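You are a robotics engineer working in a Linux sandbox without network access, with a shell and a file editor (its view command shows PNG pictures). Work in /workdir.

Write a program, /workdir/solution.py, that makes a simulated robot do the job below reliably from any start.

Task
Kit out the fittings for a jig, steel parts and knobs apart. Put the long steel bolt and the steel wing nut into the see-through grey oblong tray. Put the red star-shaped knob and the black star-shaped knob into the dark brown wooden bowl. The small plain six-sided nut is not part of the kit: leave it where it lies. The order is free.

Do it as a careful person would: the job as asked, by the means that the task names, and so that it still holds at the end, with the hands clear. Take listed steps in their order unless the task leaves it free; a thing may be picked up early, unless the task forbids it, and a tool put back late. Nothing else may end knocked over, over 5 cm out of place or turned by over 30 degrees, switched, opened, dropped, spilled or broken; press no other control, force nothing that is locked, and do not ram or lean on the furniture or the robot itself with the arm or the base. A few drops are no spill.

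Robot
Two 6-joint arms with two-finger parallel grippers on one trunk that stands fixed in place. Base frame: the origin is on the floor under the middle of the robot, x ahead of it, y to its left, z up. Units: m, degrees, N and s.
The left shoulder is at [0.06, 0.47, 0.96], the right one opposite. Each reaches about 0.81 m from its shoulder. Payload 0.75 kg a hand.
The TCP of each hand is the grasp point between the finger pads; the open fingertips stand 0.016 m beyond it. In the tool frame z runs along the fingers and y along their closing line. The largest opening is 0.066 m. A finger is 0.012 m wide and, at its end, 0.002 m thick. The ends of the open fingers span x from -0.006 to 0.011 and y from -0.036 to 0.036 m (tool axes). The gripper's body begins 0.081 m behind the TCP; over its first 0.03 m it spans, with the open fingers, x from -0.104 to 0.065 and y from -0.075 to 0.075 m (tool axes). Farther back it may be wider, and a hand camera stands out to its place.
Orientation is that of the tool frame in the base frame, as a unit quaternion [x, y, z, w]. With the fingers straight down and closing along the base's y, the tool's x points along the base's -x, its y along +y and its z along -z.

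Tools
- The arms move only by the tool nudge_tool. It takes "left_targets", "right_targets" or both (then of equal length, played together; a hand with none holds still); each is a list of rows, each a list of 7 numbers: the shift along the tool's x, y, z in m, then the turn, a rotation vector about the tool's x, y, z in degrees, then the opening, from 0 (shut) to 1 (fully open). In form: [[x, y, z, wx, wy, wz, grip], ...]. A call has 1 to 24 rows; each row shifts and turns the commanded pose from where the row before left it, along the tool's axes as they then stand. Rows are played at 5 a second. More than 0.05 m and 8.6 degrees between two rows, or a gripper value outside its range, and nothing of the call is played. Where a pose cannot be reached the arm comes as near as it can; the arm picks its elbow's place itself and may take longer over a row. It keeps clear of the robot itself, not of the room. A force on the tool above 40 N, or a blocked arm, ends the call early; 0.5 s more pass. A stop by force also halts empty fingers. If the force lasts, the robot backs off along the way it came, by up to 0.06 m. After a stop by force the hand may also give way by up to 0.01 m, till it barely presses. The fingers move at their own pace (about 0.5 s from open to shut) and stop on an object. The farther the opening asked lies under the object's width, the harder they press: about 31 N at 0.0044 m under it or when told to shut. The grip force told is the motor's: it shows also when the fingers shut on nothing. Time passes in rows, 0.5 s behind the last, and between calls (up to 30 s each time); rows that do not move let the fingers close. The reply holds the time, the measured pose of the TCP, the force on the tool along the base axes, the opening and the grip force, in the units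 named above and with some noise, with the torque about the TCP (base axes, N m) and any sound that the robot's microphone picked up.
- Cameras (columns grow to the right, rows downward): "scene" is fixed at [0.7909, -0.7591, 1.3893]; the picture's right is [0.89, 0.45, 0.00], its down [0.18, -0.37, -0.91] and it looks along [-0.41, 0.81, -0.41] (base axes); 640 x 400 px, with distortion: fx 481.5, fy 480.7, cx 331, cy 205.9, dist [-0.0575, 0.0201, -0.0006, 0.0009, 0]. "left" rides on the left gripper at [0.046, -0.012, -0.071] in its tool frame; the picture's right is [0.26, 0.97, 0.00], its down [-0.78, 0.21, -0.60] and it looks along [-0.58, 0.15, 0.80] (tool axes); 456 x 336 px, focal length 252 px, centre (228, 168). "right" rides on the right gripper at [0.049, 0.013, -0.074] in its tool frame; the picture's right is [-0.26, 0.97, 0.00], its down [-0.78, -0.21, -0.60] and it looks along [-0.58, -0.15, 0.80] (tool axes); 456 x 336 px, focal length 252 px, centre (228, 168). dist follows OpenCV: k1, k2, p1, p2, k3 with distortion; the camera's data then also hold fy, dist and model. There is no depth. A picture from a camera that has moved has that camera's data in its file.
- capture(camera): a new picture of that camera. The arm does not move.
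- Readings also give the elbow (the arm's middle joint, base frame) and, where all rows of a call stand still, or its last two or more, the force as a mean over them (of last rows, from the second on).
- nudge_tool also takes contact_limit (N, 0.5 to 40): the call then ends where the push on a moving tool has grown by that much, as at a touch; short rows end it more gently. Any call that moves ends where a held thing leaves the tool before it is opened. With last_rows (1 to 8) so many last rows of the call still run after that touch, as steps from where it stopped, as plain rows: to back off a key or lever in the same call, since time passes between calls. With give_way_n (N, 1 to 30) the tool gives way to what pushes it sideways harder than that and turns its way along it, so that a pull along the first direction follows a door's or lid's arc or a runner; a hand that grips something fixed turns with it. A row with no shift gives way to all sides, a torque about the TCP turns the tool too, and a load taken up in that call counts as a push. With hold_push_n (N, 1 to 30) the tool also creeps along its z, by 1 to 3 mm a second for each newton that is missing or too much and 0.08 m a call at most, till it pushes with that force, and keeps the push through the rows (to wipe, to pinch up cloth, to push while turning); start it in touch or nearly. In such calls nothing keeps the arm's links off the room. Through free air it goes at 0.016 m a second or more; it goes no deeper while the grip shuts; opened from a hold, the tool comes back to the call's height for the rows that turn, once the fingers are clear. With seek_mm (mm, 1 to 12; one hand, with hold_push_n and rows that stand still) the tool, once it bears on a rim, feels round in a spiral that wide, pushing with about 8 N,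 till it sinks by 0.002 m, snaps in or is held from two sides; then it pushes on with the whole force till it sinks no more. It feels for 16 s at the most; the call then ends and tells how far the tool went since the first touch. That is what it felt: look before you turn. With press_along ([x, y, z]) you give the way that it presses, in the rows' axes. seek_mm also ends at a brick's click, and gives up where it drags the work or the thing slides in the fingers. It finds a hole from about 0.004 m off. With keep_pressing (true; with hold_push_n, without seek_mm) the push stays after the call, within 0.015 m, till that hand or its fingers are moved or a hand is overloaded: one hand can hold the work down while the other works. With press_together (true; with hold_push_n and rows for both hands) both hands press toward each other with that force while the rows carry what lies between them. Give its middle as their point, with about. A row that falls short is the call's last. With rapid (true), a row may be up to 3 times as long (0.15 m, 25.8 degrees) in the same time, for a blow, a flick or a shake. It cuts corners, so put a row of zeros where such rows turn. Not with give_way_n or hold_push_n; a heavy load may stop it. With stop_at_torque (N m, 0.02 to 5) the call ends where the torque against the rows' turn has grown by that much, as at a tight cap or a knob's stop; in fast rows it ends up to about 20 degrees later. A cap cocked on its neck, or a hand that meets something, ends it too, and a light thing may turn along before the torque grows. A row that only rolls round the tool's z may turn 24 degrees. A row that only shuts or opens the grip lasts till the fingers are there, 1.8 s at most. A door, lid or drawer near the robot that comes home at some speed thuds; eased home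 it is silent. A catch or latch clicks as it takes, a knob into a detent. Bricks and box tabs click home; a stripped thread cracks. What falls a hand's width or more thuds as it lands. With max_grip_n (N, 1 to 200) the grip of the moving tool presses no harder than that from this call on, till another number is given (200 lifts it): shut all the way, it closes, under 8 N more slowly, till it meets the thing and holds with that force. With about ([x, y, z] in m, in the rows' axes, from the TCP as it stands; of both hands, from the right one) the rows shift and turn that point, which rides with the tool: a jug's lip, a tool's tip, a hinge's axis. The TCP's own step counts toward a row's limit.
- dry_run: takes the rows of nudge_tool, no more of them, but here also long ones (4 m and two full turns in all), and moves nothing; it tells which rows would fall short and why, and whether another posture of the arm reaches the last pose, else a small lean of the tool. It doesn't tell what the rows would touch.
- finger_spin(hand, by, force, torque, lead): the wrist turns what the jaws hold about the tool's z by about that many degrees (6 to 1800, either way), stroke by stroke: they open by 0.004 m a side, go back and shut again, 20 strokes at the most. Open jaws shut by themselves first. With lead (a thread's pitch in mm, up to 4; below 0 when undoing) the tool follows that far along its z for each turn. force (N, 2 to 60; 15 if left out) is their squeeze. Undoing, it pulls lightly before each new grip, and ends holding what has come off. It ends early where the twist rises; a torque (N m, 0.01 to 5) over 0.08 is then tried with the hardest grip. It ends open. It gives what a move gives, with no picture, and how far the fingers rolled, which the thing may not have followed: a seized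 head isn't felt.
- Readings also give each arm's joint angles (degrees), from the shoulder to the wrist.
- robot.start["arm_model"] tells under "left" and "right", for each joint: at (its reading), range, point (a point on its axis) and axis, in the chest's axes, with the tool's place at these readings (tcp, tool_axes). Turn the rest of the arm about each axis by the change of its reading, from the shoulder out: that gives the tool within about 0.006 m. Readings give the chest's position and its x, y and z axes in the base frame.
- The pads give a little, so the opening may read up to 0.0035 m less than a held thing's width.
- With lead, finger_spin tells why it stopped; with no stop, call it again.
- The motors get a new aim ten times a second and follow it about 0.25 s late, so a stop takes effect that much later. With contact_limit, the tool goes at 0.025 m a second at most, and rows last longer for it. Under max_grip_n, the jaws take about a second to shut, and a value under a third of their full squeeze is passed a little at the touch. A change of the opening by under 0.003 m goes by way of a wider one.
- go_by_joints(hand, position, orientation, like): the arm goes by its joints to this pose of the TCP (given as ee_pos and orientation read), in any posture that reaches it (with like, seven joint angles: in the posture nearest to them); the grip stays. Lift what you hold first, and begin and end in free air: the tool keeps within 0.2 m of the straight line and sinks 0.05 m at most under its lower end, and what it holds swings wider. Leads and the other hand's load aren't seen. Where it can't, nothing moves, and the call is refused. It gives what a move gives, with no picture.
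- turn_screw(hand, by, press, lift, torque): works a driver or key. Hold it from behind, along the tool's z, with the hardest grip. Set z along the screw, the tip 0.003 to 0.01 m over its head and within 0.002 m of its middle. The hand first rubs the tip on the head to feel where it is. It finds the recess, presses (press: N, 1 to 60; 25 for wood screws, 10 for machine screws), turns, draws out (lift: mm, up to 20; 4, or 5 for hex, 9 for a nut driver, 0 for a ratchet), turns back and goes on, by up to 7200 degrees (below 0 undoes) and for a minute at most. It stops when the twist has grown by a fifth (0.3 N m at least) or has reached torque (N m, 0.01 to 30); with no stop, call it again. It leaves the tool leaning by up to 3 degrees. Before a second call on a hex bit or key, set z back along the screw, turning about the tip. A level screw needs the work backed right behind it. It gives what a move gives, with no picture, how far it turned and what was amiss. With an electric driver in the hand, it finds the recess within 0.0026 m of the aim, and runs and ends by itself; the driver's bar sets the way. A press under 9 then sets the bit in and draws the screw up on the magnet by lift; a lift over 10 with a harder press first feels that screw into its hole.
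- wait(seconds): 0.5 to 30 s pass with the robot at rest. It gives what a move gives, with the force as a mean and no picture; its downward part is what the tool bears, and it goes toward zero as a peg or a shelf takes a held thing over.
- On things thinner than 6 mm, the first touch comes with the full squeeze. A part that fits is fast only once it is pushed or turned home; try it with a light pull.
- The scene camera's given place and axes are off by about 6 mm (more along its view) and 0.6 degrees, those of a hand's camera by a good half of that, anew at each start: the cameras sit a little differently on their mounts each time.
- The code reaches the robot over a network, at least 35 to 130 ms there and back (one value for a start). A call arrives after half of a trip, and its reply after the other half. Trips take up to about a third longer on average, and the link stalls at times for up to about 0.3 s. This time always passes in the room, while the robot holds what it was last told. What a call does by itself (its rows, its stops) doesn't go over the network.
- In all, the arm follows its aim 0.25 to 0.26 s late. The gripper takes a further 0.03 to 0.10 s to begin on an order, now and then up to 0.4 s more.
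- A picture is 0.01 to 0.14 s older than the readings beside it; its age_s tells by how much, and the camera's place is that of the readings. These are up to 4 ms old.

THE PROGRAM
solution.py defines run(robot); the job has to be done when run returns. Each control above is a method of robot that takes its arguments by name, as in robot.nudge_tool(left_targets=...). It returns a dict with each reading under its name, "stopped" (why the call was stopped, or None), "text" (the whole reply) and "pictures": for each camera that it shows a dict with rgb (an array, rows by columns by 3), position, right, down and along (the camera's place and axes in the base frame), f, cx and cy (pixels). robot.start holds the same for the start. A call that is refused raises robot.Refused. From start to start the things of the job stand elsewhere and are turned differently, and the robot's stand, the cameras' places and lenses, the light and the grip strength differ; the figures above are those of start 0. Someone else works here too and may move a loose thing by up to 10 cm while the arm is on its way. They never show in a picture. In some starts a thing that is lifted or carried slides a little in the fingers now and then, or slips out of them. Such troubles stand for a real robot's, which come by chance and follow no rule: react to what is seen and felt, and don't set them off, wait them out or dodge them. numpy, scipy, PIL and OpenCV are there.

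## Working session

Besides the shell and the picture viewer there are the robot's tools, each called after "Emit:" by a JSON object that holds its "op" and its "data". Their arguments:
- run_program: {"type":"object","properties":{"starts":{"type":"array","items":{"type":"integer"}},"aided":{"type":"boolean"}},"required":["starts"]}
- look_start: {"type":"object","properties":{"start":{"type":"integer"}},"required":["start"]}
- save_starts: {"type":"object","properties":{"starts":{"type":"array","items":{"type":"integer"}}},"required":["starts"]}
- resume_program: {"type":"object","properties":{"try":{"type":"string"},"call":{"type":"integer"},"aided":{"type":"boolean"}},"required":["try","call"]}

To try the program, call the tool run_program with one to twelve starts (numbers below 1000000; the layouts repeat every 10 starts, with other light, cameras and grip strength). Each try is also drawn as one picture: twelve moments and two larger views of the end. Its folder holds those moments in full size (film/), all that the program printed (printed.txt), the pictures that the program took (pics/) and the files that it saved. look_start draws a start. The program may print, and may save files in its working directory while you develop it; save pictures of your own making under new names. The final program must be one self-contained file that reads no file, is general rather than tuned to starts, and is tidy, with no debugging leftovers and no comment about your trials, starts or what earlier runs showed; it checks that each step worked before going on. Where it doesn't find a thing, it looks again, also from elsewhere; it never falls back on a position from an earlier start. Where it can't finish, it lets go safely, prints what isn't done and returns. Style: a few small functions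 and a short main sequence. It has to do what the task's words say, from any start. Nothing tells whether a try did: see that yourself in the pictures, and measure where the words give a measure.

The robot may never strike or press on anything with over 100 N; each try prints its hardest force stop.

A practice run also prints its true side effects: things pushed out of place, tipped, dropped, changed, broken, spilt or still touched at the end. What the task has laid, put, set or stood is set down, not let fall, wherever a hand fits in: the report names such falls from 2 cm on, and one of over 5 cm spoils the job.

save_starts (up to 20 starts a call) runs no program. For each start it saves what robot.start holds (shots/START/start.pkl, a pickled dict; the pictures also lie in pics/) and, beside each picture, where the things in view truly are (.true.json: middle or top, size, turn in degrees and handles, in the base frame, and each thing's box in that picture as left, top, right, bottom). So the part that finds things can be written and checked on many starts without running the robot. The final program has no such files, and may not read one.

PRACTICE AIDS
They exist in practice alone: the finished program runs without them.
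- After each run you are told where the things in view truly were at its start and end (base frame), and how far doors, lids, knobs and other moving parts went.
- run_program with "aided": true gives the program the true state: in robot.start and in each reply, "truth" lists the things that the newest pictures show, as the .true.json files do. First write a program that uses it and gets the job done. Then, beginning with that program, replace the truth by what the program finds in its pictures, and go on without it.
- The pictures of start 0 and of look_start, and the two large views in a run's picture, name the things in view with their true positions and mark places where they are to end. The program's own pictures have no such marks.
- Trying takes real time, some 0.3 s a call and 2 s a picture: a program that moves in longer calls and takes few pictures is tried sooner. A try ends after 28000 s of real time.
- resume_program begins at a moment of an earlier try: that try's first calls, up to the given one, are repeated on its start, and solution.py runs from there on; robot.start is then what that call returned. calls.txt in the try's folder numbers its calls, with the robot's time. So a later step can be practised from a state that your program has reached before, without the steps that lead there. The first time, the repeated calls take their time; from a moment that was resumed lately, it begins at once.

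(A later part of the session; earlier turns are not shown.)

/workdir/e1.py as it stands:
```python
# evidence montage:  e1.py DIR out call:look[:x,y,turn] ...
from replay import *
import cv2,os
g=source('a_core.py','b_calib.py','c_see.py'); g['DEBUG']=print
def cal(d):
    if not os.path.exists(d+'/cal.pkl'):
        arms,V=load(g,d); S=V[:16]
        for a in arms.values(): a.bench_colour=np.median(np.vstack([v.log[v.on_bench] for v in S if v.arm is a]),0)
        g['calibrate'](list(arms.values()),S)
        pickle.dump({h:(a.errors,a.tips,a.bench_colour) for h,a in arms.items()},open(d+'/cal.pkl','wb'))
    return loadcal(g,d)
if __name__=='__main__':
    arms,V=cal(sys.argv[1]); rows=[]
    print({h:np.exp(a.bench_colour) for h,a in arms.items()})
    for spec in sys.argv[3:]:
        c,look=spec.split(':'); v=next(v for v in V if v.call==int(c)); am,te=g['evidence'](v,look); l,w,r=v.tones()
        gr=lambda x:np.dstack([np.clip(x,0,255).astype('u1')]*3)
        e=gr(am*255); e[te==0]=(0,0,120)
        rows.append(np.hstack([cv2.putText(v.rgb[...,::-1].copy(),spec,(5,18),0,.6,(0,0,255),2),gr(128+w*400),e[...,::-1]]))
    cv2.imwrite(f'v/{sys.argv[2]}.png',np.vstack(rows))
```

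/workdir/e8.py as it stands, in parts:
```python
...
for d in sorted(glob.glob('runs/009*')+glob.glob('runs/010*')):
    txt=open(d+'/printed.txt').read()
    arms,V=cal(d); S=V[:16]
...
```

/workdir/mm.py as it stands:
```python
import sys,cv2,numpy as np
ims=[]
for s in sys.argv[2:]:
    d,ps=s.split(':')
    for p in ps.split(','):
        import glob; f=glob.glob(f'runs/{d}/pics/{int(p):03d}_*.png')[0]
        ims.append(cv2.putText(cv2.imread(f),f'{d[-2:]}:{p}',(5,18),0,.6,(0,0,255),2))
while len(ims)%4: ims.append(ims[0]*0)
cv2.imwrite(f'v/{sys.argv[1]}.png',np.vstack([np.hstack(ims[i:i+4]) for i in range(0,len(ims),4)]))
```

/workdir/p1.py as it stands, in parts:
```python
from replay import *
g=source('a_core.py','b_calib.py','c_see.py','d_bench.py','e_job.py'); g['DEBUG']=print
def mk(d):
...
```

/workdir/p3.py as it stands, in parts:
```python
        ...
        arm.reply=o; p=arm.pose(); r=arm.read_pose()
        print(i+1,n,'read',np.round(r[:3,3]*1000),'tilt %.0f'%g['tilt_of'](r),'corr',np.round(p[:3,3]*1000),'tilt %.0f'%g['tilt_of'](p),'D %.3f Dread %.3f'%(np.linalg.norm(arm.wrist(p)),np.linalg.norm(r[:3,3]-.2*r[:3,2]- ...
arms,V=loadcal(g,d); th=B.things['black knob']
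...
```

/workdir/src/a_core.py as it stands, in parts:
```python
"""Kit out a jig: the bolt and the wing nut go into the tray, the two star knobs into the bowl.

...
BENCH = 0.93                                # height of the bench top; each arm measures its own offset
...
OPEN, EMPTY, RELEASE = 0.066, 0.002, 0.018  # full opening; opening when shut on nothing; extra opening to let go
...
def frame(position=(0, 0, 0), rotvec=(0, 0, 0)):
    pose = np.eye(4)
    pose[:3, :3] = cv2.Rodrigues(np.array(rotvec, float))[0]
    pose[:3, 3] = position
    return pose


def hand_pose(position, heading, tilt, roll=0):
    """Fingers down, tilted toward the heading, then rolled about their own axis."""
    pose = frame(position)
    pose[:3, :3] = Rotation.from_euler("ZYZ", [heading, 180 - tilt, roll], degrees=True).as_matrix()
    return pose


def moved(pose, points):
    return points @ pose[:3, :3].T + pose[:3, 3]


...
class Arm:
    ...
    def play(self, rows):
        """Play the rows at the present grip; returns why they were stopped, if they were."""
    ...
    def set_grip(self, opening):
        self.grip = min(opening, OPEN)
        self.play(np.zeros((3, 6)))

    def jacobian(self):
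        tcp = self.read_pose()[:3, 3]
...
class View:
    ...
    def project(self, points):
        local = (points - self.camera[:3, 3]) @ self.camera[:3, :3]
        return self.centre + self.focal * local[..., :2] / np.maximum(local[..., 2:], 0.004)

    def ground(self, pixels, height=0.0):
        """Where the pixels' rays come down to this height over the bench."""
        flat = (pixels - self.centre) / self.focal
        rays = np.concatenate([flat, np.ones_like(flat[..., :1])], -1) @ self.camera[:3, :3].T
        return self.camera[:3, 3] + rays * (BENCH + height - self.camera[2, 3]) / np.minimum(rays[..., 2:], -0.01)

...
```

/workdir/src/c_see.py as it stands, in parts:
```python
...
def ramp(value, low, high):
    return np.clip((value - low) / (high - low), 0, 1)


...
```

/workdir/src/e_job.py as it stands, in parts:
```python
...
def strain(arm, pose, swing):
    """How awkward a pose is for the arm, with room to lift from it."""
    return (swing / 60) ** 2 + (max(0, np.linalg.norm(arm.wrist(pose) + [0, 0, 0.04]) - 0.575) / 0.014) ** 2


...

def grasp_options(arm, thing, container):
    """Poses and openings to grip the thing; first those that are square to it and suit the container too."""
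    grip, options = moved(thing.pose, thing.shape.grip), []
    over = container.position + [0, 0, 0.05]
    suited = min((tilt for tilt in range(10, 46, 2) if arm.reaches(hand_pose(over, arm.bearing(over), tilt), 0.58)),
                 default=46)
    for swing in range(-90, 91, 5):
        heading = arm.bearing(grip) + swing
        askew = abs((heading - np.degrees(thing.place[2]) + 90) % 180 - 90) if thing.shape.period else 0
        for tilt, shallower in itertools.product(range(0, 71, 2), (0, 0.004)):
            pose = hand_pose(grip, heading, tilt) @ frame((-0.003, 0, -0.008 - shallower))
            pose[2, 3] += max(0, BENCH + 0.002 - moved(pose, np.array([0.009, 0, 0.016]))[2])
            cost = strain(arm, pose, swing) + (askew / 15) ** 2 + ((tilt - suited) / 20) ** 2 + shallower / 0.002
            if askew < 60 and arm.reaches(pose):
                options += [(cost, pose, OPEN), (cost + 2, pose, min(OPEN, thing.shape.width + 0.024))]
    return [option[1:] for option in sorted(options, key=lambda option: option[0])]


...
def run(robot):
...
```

```bash
cd /workdir; cat > e13.py <<'E'
from e1 import *
import re
# believed against true place of the gripped thing, and the fit with free height
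rows=[]
for d in sys.argv[1:]:
    d='runs/'+d; arms,V=cal(d)
    for m in re.finditer(r'\[(\d+) \d+s\]  gripped (\w+ ?[a-z]*) (\S+) \S+ at (.*)',open(d+'/printed.txt').read()):
        c,name=int(m[1]),m[2].strip(); vs=[v for v in V if v.call<c][-4:]; v=vs[-1]
        tilt=g['tilt_of'](v.tool)
        if name!='wing nut': continue
        sh=g['KINDS'][name][1][0]
        out=[]
        for w in vs:
            best=None
            for h in np.arange(-0.008,0.0081,0.001):
                spot=g['moved'](v.tool,np.array([0.005,0,0.011])); px=w.project(spot)
                s=w.ground(px,h+spot[2]-.93) if tilt<50 else spot
                for back in (-.008,0,.008):
                    u=w.camera[:3,2]*[1,1,0]
                    for turn in np.arctan2(v.tool[1,0],v.tool[0,0])+np.radians([-30,0,30]):
                        t=g['settle'](g['Thing'](name,sh,(*(s+u*back)[:2],turn,h)),[w],.003)
                        t.gain*=(0.1/np.linalg.norm(t.position-w.camera[:3,3]))**0
                        if best is None or t.gain>best.gain: best=t
            out.append((np.round(g['moved'](np.linalg.inv(v.tool)@best.pose,sh.grip)*1000,1),round(best.place[3]*1000),round(best.score,2)))
        print(d,c,'tilt %.0f'%tilt,m[3],m[4],out,flush=True)
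        im=v.rgb[...,::-1].copy(); p=v.project(g['moved'](v.tool,np.array([0.005,0,0.011]))).astype(int)
        big=cv2.resize(im[p[1]-45:p[1]+55,p[0]-50:p[0]+50],None,fx=4,fy=4,interpolation=cv2.INTER_CUBIC)
        for part in sh.parts:
            cv2.polylines(big,[cv2.convexHull(((v.project(g['moved'](best.pose,part))-p+[50.5,45.5])*4).astype(np.int32))],True,(0,255,0))
        rows.append(cv2.putText(big,d[5:],(5,18),0,.6,(0,0,255),2))
cv2.imwrite('v/a.png',np.hstack(rows))
E
python3 e13.py 019_start52 014_start2 019_start50 014_start1
```

```text
runs/019_start52 86 tilt 60 0.0001 [ 7.2  0.1 11.4] [(array([ 5.6, -0.6, 17.4]), -1, np.float64(0.79)), (array([ 6.1, -0.6, 14.5]), 0, np.float64(0.77)), (array([ 1.1, -2.2, 31.1]), -4, np.float32(0.77)), (array([ 3.9, -1.4, 20.3]), -1, np.float32(0.7))]
runs/014_start2 91 tilt 60 0.0116 [ 6.3 -0.5 10.3] [(array([ 5.9, -0.9, 13.1]), 0, np.float64(0.8)), (array([ 5.9, -0.9, 13.1]), 0, np.float64(0.78)), (array([ 5.4, -1.4, 18. ]), -2, np.float32(0.75)), (array([14.9, 13.1,  9.2]), -6, np.float32(0.28))]
runs/019_start50 111 tilt 22 0.0117 [ 5.3  0.1 13.4] [(array([3.7, 1.2, 6.2]), 7, np.float64(0.76)), (array([ 3.6,  1.5, 10.6]), 3, np.float64(0.77)), (array([ 4.6,  1.6, 10.2]), 3, np.float64(0.75)), (array([7.4, 1.2, 8. ]), 4, np.float64(0.61))]
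runs/014_start1 89 tilt 40 0.0113 [ 7.4  0.9 13.2] [(array([11.1,  1.5,  0.3]), 8, np.float64(0.81)), (array([10.7,  1.6,  5.8]), 4, np.float64(0.79)), (array([11.8,  1.4,  6.1]), 3, np.float64(0.71)), (array([12.6,  1.6,  5.5]), 3, np.float64(0.52))]
```

View /workdir/v/a.png

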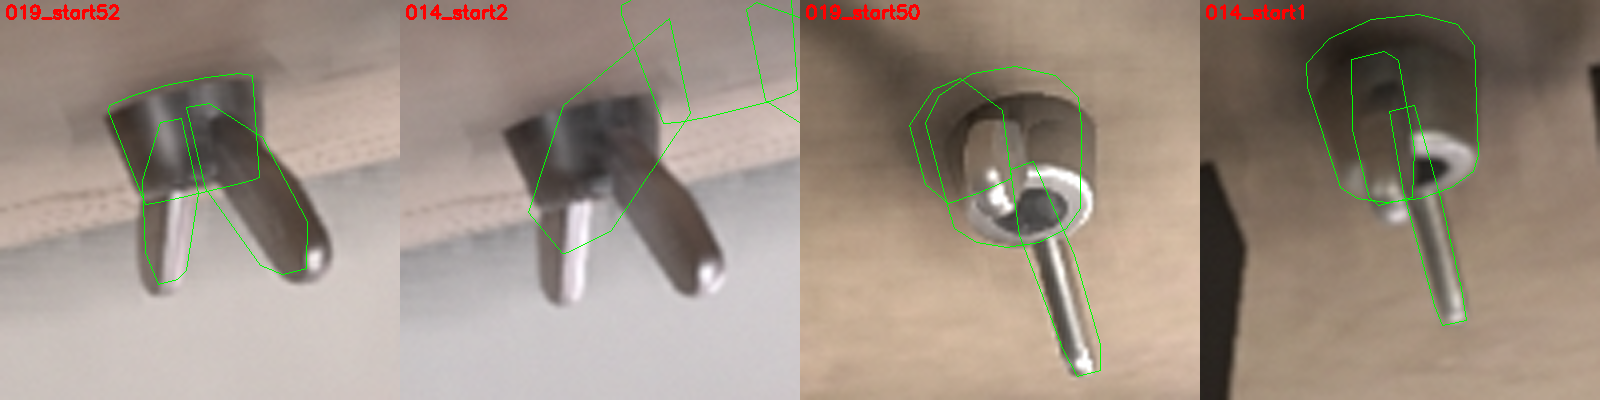

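```bash
cd /workdir; ls runs/015_start48/pics | grep png | sed -n 20,34p | tr '\n' ' '; python3 - <<'E'
import glob,os,subprocess
p=[os.path.basename(f)[:3] for f in sorted(glob.glob('/workdir/runs/015_start48/pics/*_right.png')) if 42<int(os.path.basename(f)[:3])][:8]
subprocess.run(['python3','mm.py','a','015_start48:'+','.join(p),'015_start50:56,68,80,81,84,93,100,124'])
E
```

```text
049_left.png 050_right.png 052_right.png 062_right.png 071_left.png 072_right.png 074_right.png 076_right.png 079_right.png 087_left.png 091_left.png 103_right.png 110_left.png 111_right.png 113_right.png 
```

View /workdir/v/a.png

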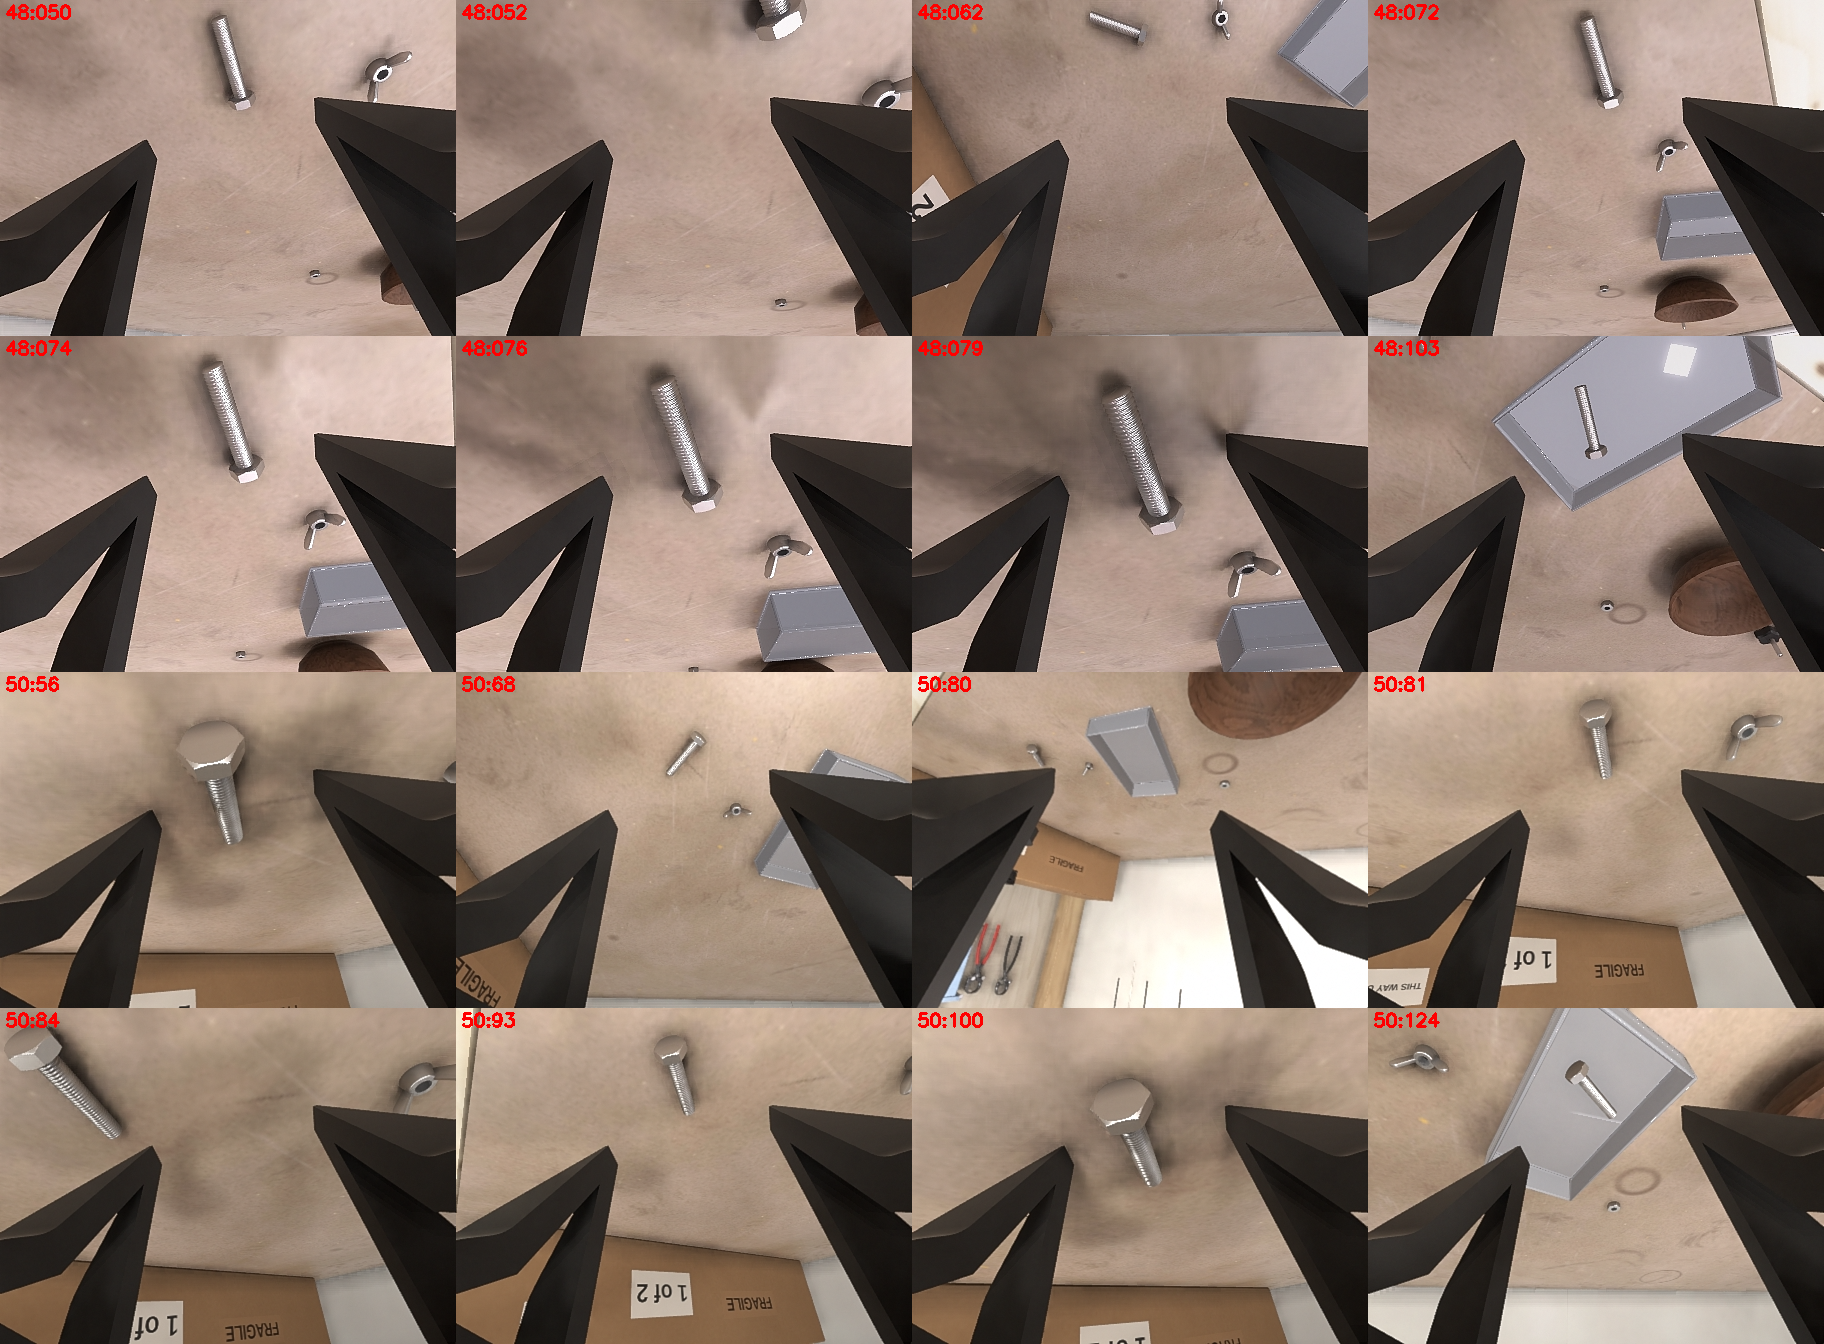

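```bash
cd /workdir; python3 - <<'E'
def edit(f,*pairs):
    s=open('src/'+f).read()
    for a,b in pairs:
        assert s.count(a)==1,(f,a,s.count(a))
        s=s.replace(a,b)
    open('src/'+f,'w').write(s)
edit('a_core.py',
('''        self.grip = min(opening, OPEN)
        self.play(np.zeros((3, 6)))
''','''        self.grip = min(opening, OPEN)
        if self.play(np.zeros((3, 6))):     # a stop by force halts the fingers too
            self.play(np.zeros((3, 6)))
'''))
edit('e_job.py',
('''        for tilt, shallower in itertools.product(range(0, 71, 2), (0, 0.004)):
            pose = hand_pose(grip, heading, tilt) @ frame((-0.003, 0, -0.008 - shallower))
            pose[2, 3] += max(0, BENCH + 0.002 - moved(pose, np.array([0.009, 0, 0.016]))[2])
            cost = strain(arm, pose, swing) + (askew / 15) ** 2 + ((tilt - suited) / 20) ** 2 + shallower / 0.002
''','''        for tilt, depth in itertools.product(range(0, 71, 2), (1, 0.5, 0)):
            pose = grip_pose(grip, heading, tilt, depth)
            cost = strain(arm, pose, swing) + (askew / 15) ** 2 + ((tilt - suited) / 20) ** 2 + 5 * (1 - depth)
'''),
('''def grasp_options(''','''def grip_pose(grip, heading, tilt, depth):
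    """The hand around the point, by a depth of 0 to 1; a flat hand judges distance worse, so it reaches farther."""
    farther = depth * 0.007 * ramp(tilt, 30, 60) * frame(rotvec=(0, 0, np.radians(heading)))[:3, 0]
    pose = hand_pose(grip + farther, heading, tilt) @ frame((-0.003, 0, 0.004 * depth - 0.012))
    pose[2, 3] += max(0, BENCH + 0.002 - moved(pose, np.array([0.009, 0, 0.016]))[2])
    return pose


def grasp_options('''))
E
cat p1.py | head -40; ls runs/005_start2
```

```text
from replay import *
g=source('a_core.py','b_calib.py','c_see.py','d_bench.py','e_job.py'); g['DEBUG']=print
def mk(d):
    arms,V=loadcal(g,d)
    S=[v for h in arms for v in [w for w in V if w.arm.side==h][:7]]
    B=g['Bench'].__new__(g['Bench']); B.arms=list(arms.values()); B.things={}; B.hints={}; B.views=S
    B.front,B.right,B.left=g['extent'](S)
    for name in g['KINDS']:
        if name not in B.things: B.notice(name,S)
    return B
def plan(B,name):
    th,co=B.things[name],B.things[g['JOB'][name]]
    t0=time.time(); arm,pose,op=g['plan_grasp'](B,th,co); t1=time.time()
    arm.source=pose; arm.load=g['moved'](np.linalg.inv(pose),th.points()); B.forget(name,th.position)
    arm.reply=dict(arm.reply); arm.reply[arm.side+'_opening']=th.shape.width
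    p,a=g['plan_release'](B,arm,co); print('    times %.1f %.1f'%(t1-t0,time.time()-t1))
    c=g['moved'](p,arm.load.mean(0))
    if co.name=='bowl': c=co.position+(c-co.position)*.7
    rel=p@np.linalg.inv(pose)@th.pose
    B.things[name]=g['Thing'](name,th.shape,(*(c if co.name=='bowl' else rel[:3,3])[:2],np.arctan2(rel[1,0],rel[0,0]),g['ROOM'][co.name][0])); arm.load=None
if __name__=='__main__':
  for d in RUNS[int(sys.argv[1])::2]:
    print('==',d); B=mk(d)
    for name in g['JOB']:
        try: plan(B,name)
        except (g['Trouble'],KeyError) as t: print('TROUBLE',name,t)
cal.pkl
calls.txt
film.png
log.pkl
printed.txt
solution.py
```

```bash
cd /workdir && ls && wc -l src/*.py && cat build.sh final.sh && cat src/e_job.py
```

```text
H.pkl
ba.py
ba2.py
ba3.py
build.sh
cov.py
cov2.py
dev_drop.py
dev_log.py
dev_search.py
dev_shift.py
e1.py
e10.py
e11.py
e12.py
e13.py
e2.py
e3.py
e4.py
e5.py
e6.py
e7.py
e8.py
e9.py
f1.py
f2.py
final.sh
final_v1.py
grey0.pkl
grey1.pkl
kin.py
lst.py
m3.py
m4.py
m5.py
m6.py
m7.py
m8.py
mm.py
mont.py
mont2.py
o0.txt
o1.txt
p1.py
p2.py
p3.py
p4.py
p5.py
p6.py
pics
q1.py
q2.py
q3.py
q4.py
q5.py
q6.py
q7.py
q8.py
q9.py
r1.py
r2.py
r3.py
r4.py
r5.py
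replay.py
runs
shots
solution.py
src
src_bak12
src_bak14
src_old
start0
t_collect.py
v
  313 src/a_core.py
  126 src/b_calib.py
  232 src/c_see.py
  167 src/d_bench.py
  203 src/e_job.py
 1041 total
cat src/*.py dev_log.py > solution.py; python3 -c "import solution"
cat src/*.py | grep -v '^ *DEBUG(' > solution.py


# ---------------------------------------------------------------- planning

def strain(arm, pose, swing):
    """How awkward a pose is for the arm, with room to lift from it."""
    return (swing / 60) ** 2 + (max(0, np.linalg.norm(arm.wrist(pose) + [0, 0, 0.04]) - 0.575) / 0.014) ** 2


def short_of(pose, back):
    """A pose on the way in to a grasp; a flat hand comes in steeper, which spares the wrist a flip."""
    return pose @ frame((0, 0, -back), (0, np.radians(max(0, tilt_of(pose) - 50)) * back / HOVER, 0))


def grip_pose(grip, heading, tilt, depth):
    """The hand around the point, by a depth of 0 to 1; a flat hand judges distance worse, so it reaches farther."""
    farther = depth * 0.007 * ramp(tilt, 30, 60) * frame(rotvec=(0, 0, np.radians(heading)))[:3, 0]
    pose = hand_pose(grip + farther, heading, tilt) @ frame((-0.003, 0, 0.004 * depth - 0.012))
    pose[2, 3] += max(0, BENCH + 0.002 - moved(pose, np.array([0.009, 0, 0.016]))[2])
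    return pose


def grasp_options(arm, thing, container):
    """Poses and openings to grip the thing; first those that are square to it and suit the container too."""
    grip, options = moved(thing.pose, thing.shape.grip), []
    over = container.position + [0, 0, 0.05]
    suited = min((tilt for tilt in range(10, 46, 2) if arm.reaches(hand_pose(over, arm.bearing(over), tilt), 0.58)),
                 default=46)
    for swing in range(-90, 91, 5):
        heading = arm.bearing(grip) + swing
        askew = abs((heading - np.degrees(thing.place[2]) + 90) % 180 - 90) if thing.shape.period else 0
        for tilt, depth in itertools.product(range(0, 71, 2), (1, 0.5, 0)):
            pose = grip_pose(grip, heading, tilt, depth)
            cost = strain(arm, pose, swing) + (askew / 15) ** 2 + ((tilt - suited) / 20) ** 2 + 5 * (1 - depth)
            if askew < 60 and arm.reaches(pose):
                options += [(cost, pose, OPEN), (cost + 2, pose, min(OPEN, thing.shape.width + 0.024))]
    return [option[1:] for option in sorted(options, key=lambda option: option[0])]


def plan_grasp(bench, thing, container):
    """The arm, pose and opening to grip the thing with a clear way in and out; the nearer arm if it can."""
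    ends = np.array([thing.position, container.position])
    arms = sorted(bench.arms, key=lambda arm: np.linalg.norm(ends - arm.shoulder, axis=1).max())
    arms = [arm for arm in arms if np.linalg.norm(container.position - arm.shoulder) < 0.8]
    for margin in (3, 1):
        relief = bench.relief(margin, without=thing.name)
        for arm in arms:
            for pose, opening in grasp_options(arm, thing, container):
                way = between(pose, short_of(pose, HOVER), 8) + between(pose, arm.raised(pose, pose[2, 3] + 0.07), 5)
                if clearance(relief, way, hand_cloud(opening, opening / 2)) > 0 and all(map(arm.reaches, way)):
                    DEBUG(f" grasp {thing.name} {arm.side} margin {margin} tilt {tilt_of(pose):.0f} heading {np.degrees(np.arctan2(-pose[0, 1], pose[1, 1])):.0f} yaw {np.degrees(thing.place[2]):.0f} open {opening:.3f} D {np.linalg.norm(arm.wrist(pose)):.3f}")
                    return arm, pose, opening
    bench.forget(thing.name, thing.position)
    raise Trouble("neither hand can get at it")


def plan_release(bench, arm, container):
    """The pose in which the load rests low and level in the container, and the one over the rim that leads to it."""
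    tight, relief, wide = (bench.relief(margin) for margin in (1, 3, 6))
    hand, middle, options = hand_cloud(arm.reading("opening") + RELEASE), arm.load.mean(0), []
    for spot in moved(container.pose, ROOM[container.name][1]):
        for swing in range(-60, 61, 20):
            for tilt in range(0, 63, 4):
                pose = hand_pose(spot, arm.bearing(spot) + swing, tilt)
                pose[:2, 3] += (spot - moved(pose, middle))[:2]
                pose[2, 3] -= min(clearance(tight, [pose], arm.load), clearance(relief, [pose], hand)) - 0.002
                cramped = max(0, -clearance(wide, [pose], np.vstack([hand, arm.load])))
                if arm.reaches(pose):
                    options.append((moved(pose, middle)[2] / 0.002 + cramped / 0.008 + strain(arm, pose, swing)
                                    + ((tilt - tilt_of(arm.source)) / 14) ** 2, pose))
    for _, pose in sorted(options, key=lambda option: option[0]):
        above = arm.raised(pose, pose[2, 3] + container.points()[:, 2].max() + 0.02 - moved(pose, arm.load)[:, 2].min())
        way = between(pose, above)
        if min(clearance(relief, way, hand), clearance(tight, way, arm.load)) > -0.002:
            DEBUG(f" release cost {_ - 465:.1f} tilt {tilt_of(pose):.0f} load {np.round(moved(pose, middle) - container.position, 3)} bottom {moved(pose, arm.load)[:, 2].min() - BENCH:.3f} D {np.linalg.norm(arm.wrist(pose)):.3f} back {np.linalg.norm((above - pose)[:2, 3]):.3f} wide {clearance(wide, [pose], hand):.3f}")
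            return pose, above
    raise Trouble(f"there is no way into the {container.name}")


# ---------------------------------------------------------------- the job

def track(bench, arm, name, views):
    """Take one more view of the thing before the hand, and return where it now is."""
    views.append(bench.look(arm))
    if bench.follow(name, views[-2:]) == np.inf:
        raise Trouble("it is not where it was")
    return bench.things[name]


def pick(bench, arm, name, pose, opening):
    """Close in on the thing, looking at each stage, and grip it."""
    planned, views = bench.things[name].position, []
    arm.set_grip(opening)
    bench.travel(arm, short_of(pose, HOVER))
    if not bench.watch(arm, JOB[name]):
        raise Trouble(f"the {JOB[name]} is not where it was")
    for back, within in ((0.04, 0.006), (0.014, 0.005), (0, 0.0015)):
        arm.go(frame(track(bench, arm, name, views).position - planned) @ short_of(pose, back), within, 0.012)
    thing, arm.source = track(bench, arm, name, views), arm.pose()
    bench.forget(name, thing.position)
    arm.set_grip(0)
    DEBUG(f" gripped {name} {arm.reading('opening')} {arm.reading('grasp_force')} at {np.round(moved(np.linalg.inv(arm.source) @ thing.pose, thing.shape.grip) * 1000, 1)}")
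    if not max(EMPTY, thing.shape.width - 0.007) < arm.reading("opening") < thing.shape.width + 0.008:
        raise Trouble("the grip missed it")
    arm.load = moved(np.linalg.inv(arm.source), thing.points())


def lower(bench, arm, name):
    """Bring the load down into its container, which the other hand's camera watches; returns the way out."""
    for _ in range(5):
        container = bench.find(JOB[name])
        way = between(*plan_release(bench, arm, container), 4)
        bench.make_way(arm, way[::-1], container.position)
        bench.travel(arm, way[3])
        if bench.watch(arm, container.name):
            arm.go(way[1], 0.005, 0.012, 4)
            arm.go(way[0], 0.003, 0.012, 3)
            if bench.watch(arm, container.name, 0.025):     # a bowl rocks as the load meets its side
                return way[1], way[3]
            arm.go(way[3], stride=0.012)
    raise Trouble(f"the {JOB[name]} does not stay put")


def let_go(arm, way_out):
    """Open the fingers a little, draw them away through the poses, and open them fully."""
    arm.load = None
    arm.set_grip(max(arm.grip, arm.reading("opening") + RELEASE * (arm.grip == 0)))
    for pose in way_out:
        arm.go(pose, 0.006, 0.012)
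    arm.set_grip(OPEN)


def transfer(bench, name):
    """Take one thing to its container and set it down there."""
    thing, container = bench.things[name], bench.things[JOB[name]]
    arm, pose, opening = plan_grasp(bench, thing, container)
    bench.make_way(arm, [short_of(pose, HOVER), pose], container.position)
    pick(bench, arm, name, pose, opening)
    try:
        way_out = lower(bench, arm, name)
    finally:
        if arm.load is None:
            bench.forget(name, arm.pose()[:3, 3])
    laid = thing.shifted(moved(arm.pose(), arm.load.mean(0)) - thing.points().mean(0))
    let_go(arm, way_out)
    bench.things[name] = laid


def confirm(bench, name):
    """Look into the container and check that the thing lies there."""
    spot = bench.things[name].middle()
    view = bench.look_at(spot, 0.22)
    bench.forget(name, spot)
    bench.follow(JOB[name], [view])
    bench.notice_inside(name, [view], [spot])
    if not bench.is_placed(name):
        raise Trouble(f"it is not seen in the {JOB[name]}")


def clear_hands(bench):
    """Set what a hand still holds back where it came from, and lift the hands off the bench, open."""
    for arm in bench.arms:
        if arm.load is not None:
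            bench.make_way(arm, [arm.source], arm.source[:3, 3])
            bench.travel(arm, arm.source)
        if arm.grip < OPEN or arm.pose()[2, 3] < BENCH + 0.06:
            let_go(arm, [arm.raised(arm.pose(), BENCH + 0.1)])


def kit(bench, name):
    """See to it that one thing lies in its container, looking for it anew after any trouble."""
    for _ in range(8):
        try:
            clear_hands(bench)
            bench.find(JOB[name])
            bench.find(name)
            if not bench.is_placed(name):
                transfer(bench, name)
            return confirm(bench, name)
        except Trouble as trouble:
            print(f"{name}: {trouble}")
            if isinstance(trouble, Lost):
                return


def park(bench, arm):
    """Take the hand, empty and open, up and away from the work."""
    try:
        clear_hands(bench)
        bench.travel(arm, arm.rest_pose())
    except Trouble as trouble:
        print(f"parking: {trouble}")


def run(robot):
    bench = Bench([Arm(robot, "right"), Arm(robot, "left")])
    for name in 2 * list(JOB):          # the second round checks that it all still holds
        kit(bench, name)
    for arm in bench.arms:
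        park(bench, arm)
    for name in JOB:
        print(f"The {name} is in the {JOB[name]}." if bench.is_placed(name) else
              f"NOT DONE: the {name} was not seen in the {JOB[name]}.")
```

```bash
cd /workdir && cat src/a_core.py
```

```text
"""Kit out a jig: the bolt and the wing nut go into the tray, the two star knobs into the bowl.

Both hand cameras survey the bench. Their overlapping views give the errors of the arms' readings, and the things are
found by fitting their shapes to the views. Each part is then gripped, set down in its container and seen to lie there.
"""
import contextlib
import copy
import itertools

import cv2
import numpy as np
from scipy.optimize import least_squares
from scipy.spatial import KDTree
from scipy.spatial.transform import Rotation

JOB = {"bolt": "tray", "wing nut": "tray", "red knob": "bowl", "black knob": "bowl"}

BENCH = 0.93                                # height of the bench top; each arm measures its own offset
HIGH = BENCH + 0.22                         # height for surveying and resting
HOVER = 0.09                                # length of the way in to a grasp
OPEN, EMPTY, RELEASE = 0.066, 0.002, 0.018  # full opening; opening when shut on nothing; extra opening to let go
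LINK, HAND = 0.303, 0.200                   # upper arm or forearm; wrist to TCP
EASY_STRETCH, FULL_STRETCH = 0.586, 0.604   # from shoulder to wrist
TIP_CORNERS = np.array([[0.0095, -0.033, 0.016], [0.0095, 0.033, 0.016]])

# Looks over an arm's own half of the bench: ahead, outward, and heading (inward), tilt and roll.
SURVEY = [(0.30, 0.35, 60, -10, 0), (0.35, 0.15, 30, 0, 0), (0.45, 0.20, 60, 20, -60), (0.54, 0.22, 40, 30, 30),
          (0.55, 0.35, 25, 20, 0), (0.55, 0.35, 0, 20, -60), (0.45, 0.38, 30, 0, -30), (0.40, 0.40, 0, -10, 0)]


class Trouble(Exception):
    """A step did not work; the thing at hand is looked for and tried anew."""


class Lost(Trouble):
    """A thing was looked for all over the bench, in vain."""


# ---------------------------------------------------------------- geometry

def frame(position=(0, 0, 0), rotvec=(0, 0, 0)):
    pose = np.eye(4)
    pose[:3, :3] = cv2.Rodrigues(np.array(rotvec, float))[0]
    pose[:3, 3] = position
    return pose


def hand_pose(position, heading, tilt, roll=0):
    """Fingers down, tilted toward the heading, then rolled about their own axis."""
    pose = frame(position)
    pose[:3, :3] = Rotation.from_euler("ZYZ", [heading, 180 - tilt, roll], degrees=True).as_matrix()
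    return pose


def moved(pose, points):
    return points @ pose[:3, :3].T + pose[:3, 3]


def hinge(axis, point, angle):
    pose = frame(rotvec=axis * angle)
    pose[:3, 3] = point - pose[:3, :3] @ point
    return pose


def turn_between(start, goal):
    return Rotation.from_matrix(start[:3, :3].T @ goal[:3, :3]).as_rotvec()


def twist(start, goal):
    return np.r_[(goal - start)[:3, 3], start[:3, :3] @ turn_between(start, goal)]


def between(start, goal, count=12):
    """Poses along the straight way."""
    turn, shift = turn_between(start, goal), (goal - start)[:3, 3]
    return [frame(shift * share) @ start @ frame(rotvec=turn * share) for share in np.linspace(0, 1, count)]


def grid(*spans, step=0.008):
    """Points that fill a box."""
    axes = [np.linspace(low, high, int(np.ceil((high - low) / step)) + 1) for low, high in spans]
    return np.stack(np.meshgrid(*axes, indexing="ij"), -1).reshape(-1, len(spans))


def disc(radius):
    return cv2.getStructuringElement(cv2.MORPH_ELLIPSE, (2 * radius + 1,) * 2)


def fingers(opening):
    """The two fingers as point clouds in the tool frame."""
    slices = [(0.016, 0.006, 0.002)] + [(0.016 - d, 0.006 + 0.34 * d, 0.002 + 0.42 * d)
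                                        for d in (0.006, 0.012, 0.02, 0.03, 0.04, 0.05, 0.062)]
    finger = np.vstack([grid((0.003 - wide, 0.003 + wide), (opening / 2, opening / 2 + thick), (z, z))
                        for z, wide, thick in slices + [(-0.066, 0.027, 0.034)]])
    return finger * [1, -1, 1], finger


# Rail, camera, camera mount, housing and wrist, in the tool frame.
BODY = np.vstack([grid((-0.035, 0.035), (-0.075, 0.075), (-0.081, -0.081)),
                  grid((0.035, 0.056), (-0.025, 0.025), (-0.068, -0.068)),
                  grid((0.065, 0.065), (-0.025, 0.025), (-0.1, -0.081)),
                  grid((-0.104, -0.035), (-0.03, 0.03), (-0.081, -0.081)),
                  grid((-0.04, 0.04), (-0.05, 0.05), (-0.24, -0.1), step=0.025)])


def hand_cloud(*openings):
    return np.vstack([BODY] + [finger for opening in openings for finger in fingers(opening)])


def tilt_of(pose):
    return np.degrees(np.arccos(-pose[2, 2]))


# ---------------------------------------------------------------- the arms

class Arm:
    """One arm, with the errors of its readings as measured from its own pictures."""

    # Joint offsets, camera shift, camera turn, base shift: how large each is expected to be.
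    SPREAD = np.r_[np.radians([1, 1, 1, 3, 3, 3]), [0.004] * 3, np.radians([0.4] * 3), 0.006, 0.006, 0.01]
    # How far a soft joint trails its command, either way.
    PLAY = np.radians([0.1, 1.1, 0.45, 0.2, 0.35, 0.1])

    def __init__(self, robot, side):
        self.robot, self.side, self.reply = robot, side, robot.start
        self.model = robot.start["arm_model"][side]
        self.chest = np.array(robot.start["chest position"])
        self.shoulder = self.chest + self.model["point"][1]
        self.outward = np.sign(self.shoulder[1])
        self.errors, self.slack = np.zeros(len(self.SPREAD)), np.zeros(6)
        self.mount = np.linalg.inv(self.read_pose()) @ camera_frame(robot.start["pictures"][side])
        self.tips = self.bench_colour = None
        self.grip, self.load, self.source = OPEN, None, None    # what it holds, and the pose it was taken in

    def reading(self, name):
        return self.reply[f"{self.side}_{name}"]

    def read_pose(self):
        return frame(self.reading("ee_pos"), Rotation.from_quat(self.reading("orientation")).as_rotvec())

    def joint_axes(self):
        chain, axes = frame(self.chest), []
        for axis, point, at, angle in zip(np.array(self.model["axis"]), np.array(self.model["point"]),
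                                          self.model["at"], self.reading("joint angles")):
            if axis.any():
                axes.append((chain[:3, :3] @ axis, moved(chain, point)))
                chain = chain @ hinge(axis, point, np.radians(angle - at))
        return axes

    def corrected(self, read_pose, axes):
        """Where the tool truly is when it is read at this pose."""
        chain = frame(self.errors[12:])
        for (axis, point), offset in zip(axes, self.errors):
            chain = chain @ hinge(axis, point, offset)
        return chain @ read_pose

    def pose(self):
        return self.corrected(self.read_pose(), self.joint_axes())

    def bearing(self, point):
        return np.degrees(np.arctan2(*(point - self.shoulder)[1::-1]))

    def wrist(self, pose):
        """The wrist's place as seen from the shoulder."""
        return pose[:3, 3] - HAND * pose[:3, 2] - self.shoulder - self.errors[12:]

    def reaches(self, pose, limit=FULL_STRETCH):
        """Whether the pose is in reach, with the hand bent down from the forearm but not too far."""
        wrist = self.wrist(pose)
        stretch, out = np.linalg.norm(wrist), np.linalg.norm(wrist[:2])
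        if stretch > limit:
            return False
        slope = np.arctan2(wrist[2], out) - np.arccos(stretch / (2 * LINK))
        along = np.r_[np.cos(slope) * wrist[:2] / out, np.sin(slope)] @ pose[:3, 2]
        under = np.r_[np.sin(slope) * wrist[:2] / out, -np.cos(slope)] @ pose[:3, 2]
        return along > -0.5 and under > 0.2

    def raised(self, pose, height):
        """The pose at this height or over it, drawn back as far as the reach demands."""
        pose = pose.copy()
        pose[2, 3] = max(pose[2, 3], height)
        while np.linalg.norm(self.wrist(pose)) > EASY_STRETCH:
            pose[:2, 3] -= 0.005 * self.wrist(pose)[:2]
        return pose

    def footprint(self, poses):
        """What the hand and the arm behind it cover in these poses, as seen from above."""
        arms = [np.linspace(self.shoulder, self.shoulder + self.wrist(pose), 20) + [0, side, 0]
                for pose in poses for side in (-0.04, 0.04)]
        return np.vstack(arms + [moved(pose, hand_cloud(OPEN)) for pose in poses])[:, :2]

    def rest_pose(self):
        return hand_pose((0.3, self.outward * 0.34, HIGH), 0, 0)

    def look_pose(self, spot, distance, swing=0, least_tilt=0):
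        """The steepest pose in easy reach that shows the spot just clear of the fingertips."""
        sight = moved(self.mount, distance * np.array([0, -0.33, 0.94]))
        poses = [hand_pose(spot, self.bearing(spot) + swing, tilt) @ frame(-sight) for tilt in range(least_tilt, 55, 5)]
        return next((pose for pose in poses if self.reaches(pose, EASY_STRETCH)), self.raised(poses[-1], 0))

    def play(self, rows):
        """Play the rows at the present grip; returns why they were stopped, if they were."""
        rows = [[*map(float, row), self.grip / OPEN] for row in rows]
        for first in range(0, len(rows), 24):
            try:
                self.reply = self.robot.nudge_tool(**{f"{self.side}_targets": rows[first:first + 24]})
            except self.robot.Refused as refusal:
                raise Trouble(f"a move was refused: {refusal}") from refusal
            if self.reply["stopped"]:
                break
        if self.load is not None and self.reading("opening") < EMPTY:
            self.load = None
            raise Trouble("it slipped out of the fingers")
        return self.reply["stopped"]

    def set_grip(self, opening):
        self.grip = min(opening, OPEN)
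        if self.play(np.zeros((3, 6))):     # a stop by force halts the fingers too
            self.play(np.zeros((3, 6)))

    def jacobian(self):
        tcp = self.read_pose()[:3, 3]
        return np.array([np.r_[np.cross(axis, tcp - point), axis] for axis, point in self.joint_axes()]).T

    def step(self, goal, stride):
        """One straight move by what is missing to the goal, and by the play of the joints that reverse."""
        missing, read = twist(self.pose(), goal), self.read_pose()[:3, :3]
        wanted = np.linalg.pinv(self.jacobian()) @ missing
        extra = (np.sign(wanted) * self.PLAY - self.slack) * np.minimum(abs(wanted) / 0.003, 1)
        shift, turn = (missing + self.jacobian() @ extra).reshape(2, 3) @ read
        count = int(max(np.linalg.norm(shift), 0.22 * np.linalg.norm(turn)) / stride) + 1
        stopped = self.play([np.r_[frame(rotvec=-turn * k / count)[:3, :3] @ shift, np.degrees(turn)] / count
                             for k in range(count)] + [np.zeros(6)])
        whole, left = np.array([missing, twist(self.pose(), goal)]) @ np.linalg.pinv(self.jacobian()).T
        self.slack = np.clip(self.slack + extra + left + np.where(abs(whole - left) > 0.03, whole, 0),
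                             -self.PLAY, self.PLAY)
        return stopped

    def go(self, goal, within=0.008, stride=0.03, tries=8):
        """Step till the hand is that near the goal; returns how far off it stays."""
        stops = 0
        for _ in range(tries):
            stops += bool(self.step(goal, stride / (1 + 2 * stops)))
            miss = np.linalg.norm((goal - self.pose())[:3, 3])
            DEBUG(f"   go {self.side} err {np.round((self.pose() - goal)[:3, 3] * 1000, 1)} turn {np.degrees(np.linalg.norm(turn_between(self.pose(), goal))):.1f} D {np.linalg.norm(self.wrist(goal)):.3f} F {self.reading('wrist_force')} open {self.reading('opening')} {self.reply['stopped'] or ''}")
            if stops > 2:
                raise Trouble(f"the {self.side} arm was stopped: {self.reply['stopped']}")
            if miss < within and not self.reply["stopped"]:
                break
        return miss


# ---------------------------------------------------------------- pictures

def camera_frame(picture):
    pose = frame(picture["position"])
    pose[:3, :3] = np.column_stack([picture["right"], picture["down"], picture["along"]])
    return pose


class View:
    """A picture from a hand's camera, and the way between its pixels and the room."""

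    def __init__(self, arm, *other_arms):
        picture = arm.robot.capture(camera=arm.side)["pictures"][arm.side]
        self.arm, self.rgb, self.focal = arm, picture["rgb"], picture["f"]
        self.centre = np.array([picture["cx"], picture["cy"]]) - 0.5
        self.read_pose = camera_frame(picture) @ np.linalg.inv(arm.mount)
        self.axes, self.opening = arm.joint_axes(), arm.reading("opening")
        self.evidence = {}
        self.update()
        hands = self.silhouette([moved(self.tool, finger) for finger in fingers(self.opening)] + [
            moved(other.pose(), part) for other in other_arms for part in (BODY, *fingers(other.reading("opening")))])
        spots = self.ground(np.stack(np.meshgrid(*map(np.arange, hands.shape[::-1])), -1))
        self.areas = np.minimum(self.pixel_size(spots), 0.004).astype(np.float32) ** 2
        self.free = cv2.dilate(hands, disc(12 if arm.tips is None else 4)) == 0
        self.on_bench = self.free & (abs(spots[..., 0] - 0.65) < 0.35) & (abs(spots[..., 1]) < 0.55)
        self.log = np.log(cv2.GaussianBlur(self.rgb.astype(np.float32), (0, 0), 0.8) + 4)

    def update(self):
        """Place the camera by the arm's errors as they are now known."""
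        self.tool = self.arm.corrected(self.read_pose, self.axes)
        self.camera = self.tool @ self.arm.mount @ frame(self.arm.errors[6:9], self.arm.errors[9:12])

    def project(self, points):
        local = (points - self.camera[:3, 3]) @ self.camera[:3, :3]
        return self.centre + self.focal * local[..., :2] / np.maximum(local[..., 2:], 0.004)

    def ground(self, pixels, height=0.0):
        """Where the pixels' rays come down to this height over the bench."""
        flat = (pixels - self.centre) / self.focal
        rays = np.concatenate([flat, np.ones_like(flat[..., :1])], -1) @ self.camera[:3, :3].T
        return self.camera[:3, 3] + rays * (BENCH + height - self.camera[2, 3]) / np.minimum(rays[..., 2:], -0.01)

    def pixel_size(self, point):
        return np.linalg.norm(point - self.camera[:3, 3], axis=-1) / self.focal

    def shows(self, point):
        column, row = np.round(self.project(point)).astype(int)
        return 0 <= row < self.free.shape[0] and 0 <= column < self.free.shape[1] and self.free[row, column]

    def silhouette(self, parts):
        mask = np.zeros(self.rgb.shape[:2], np.uint8)
        for part in parts:
            ahead = part[(part - self.camera[:3, 3]) @ self.camera[:3, 2] > 0]
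            if len(ahead):
                cv2.fillConvexPoly(mask, cv2.convexHull((self.project(ahead) * 8).astype(np.int32)), 1, shift=3)
        return mask

    def tones(self):
        """Brightness, warmth (red over blue) and redness (red over green), against the bench's."""
        r, g, b = np.moveaxis(self.log - self.arm.bench_colour, -1, 0)
        return (r + g + b) / 3, r - b, r - g
```

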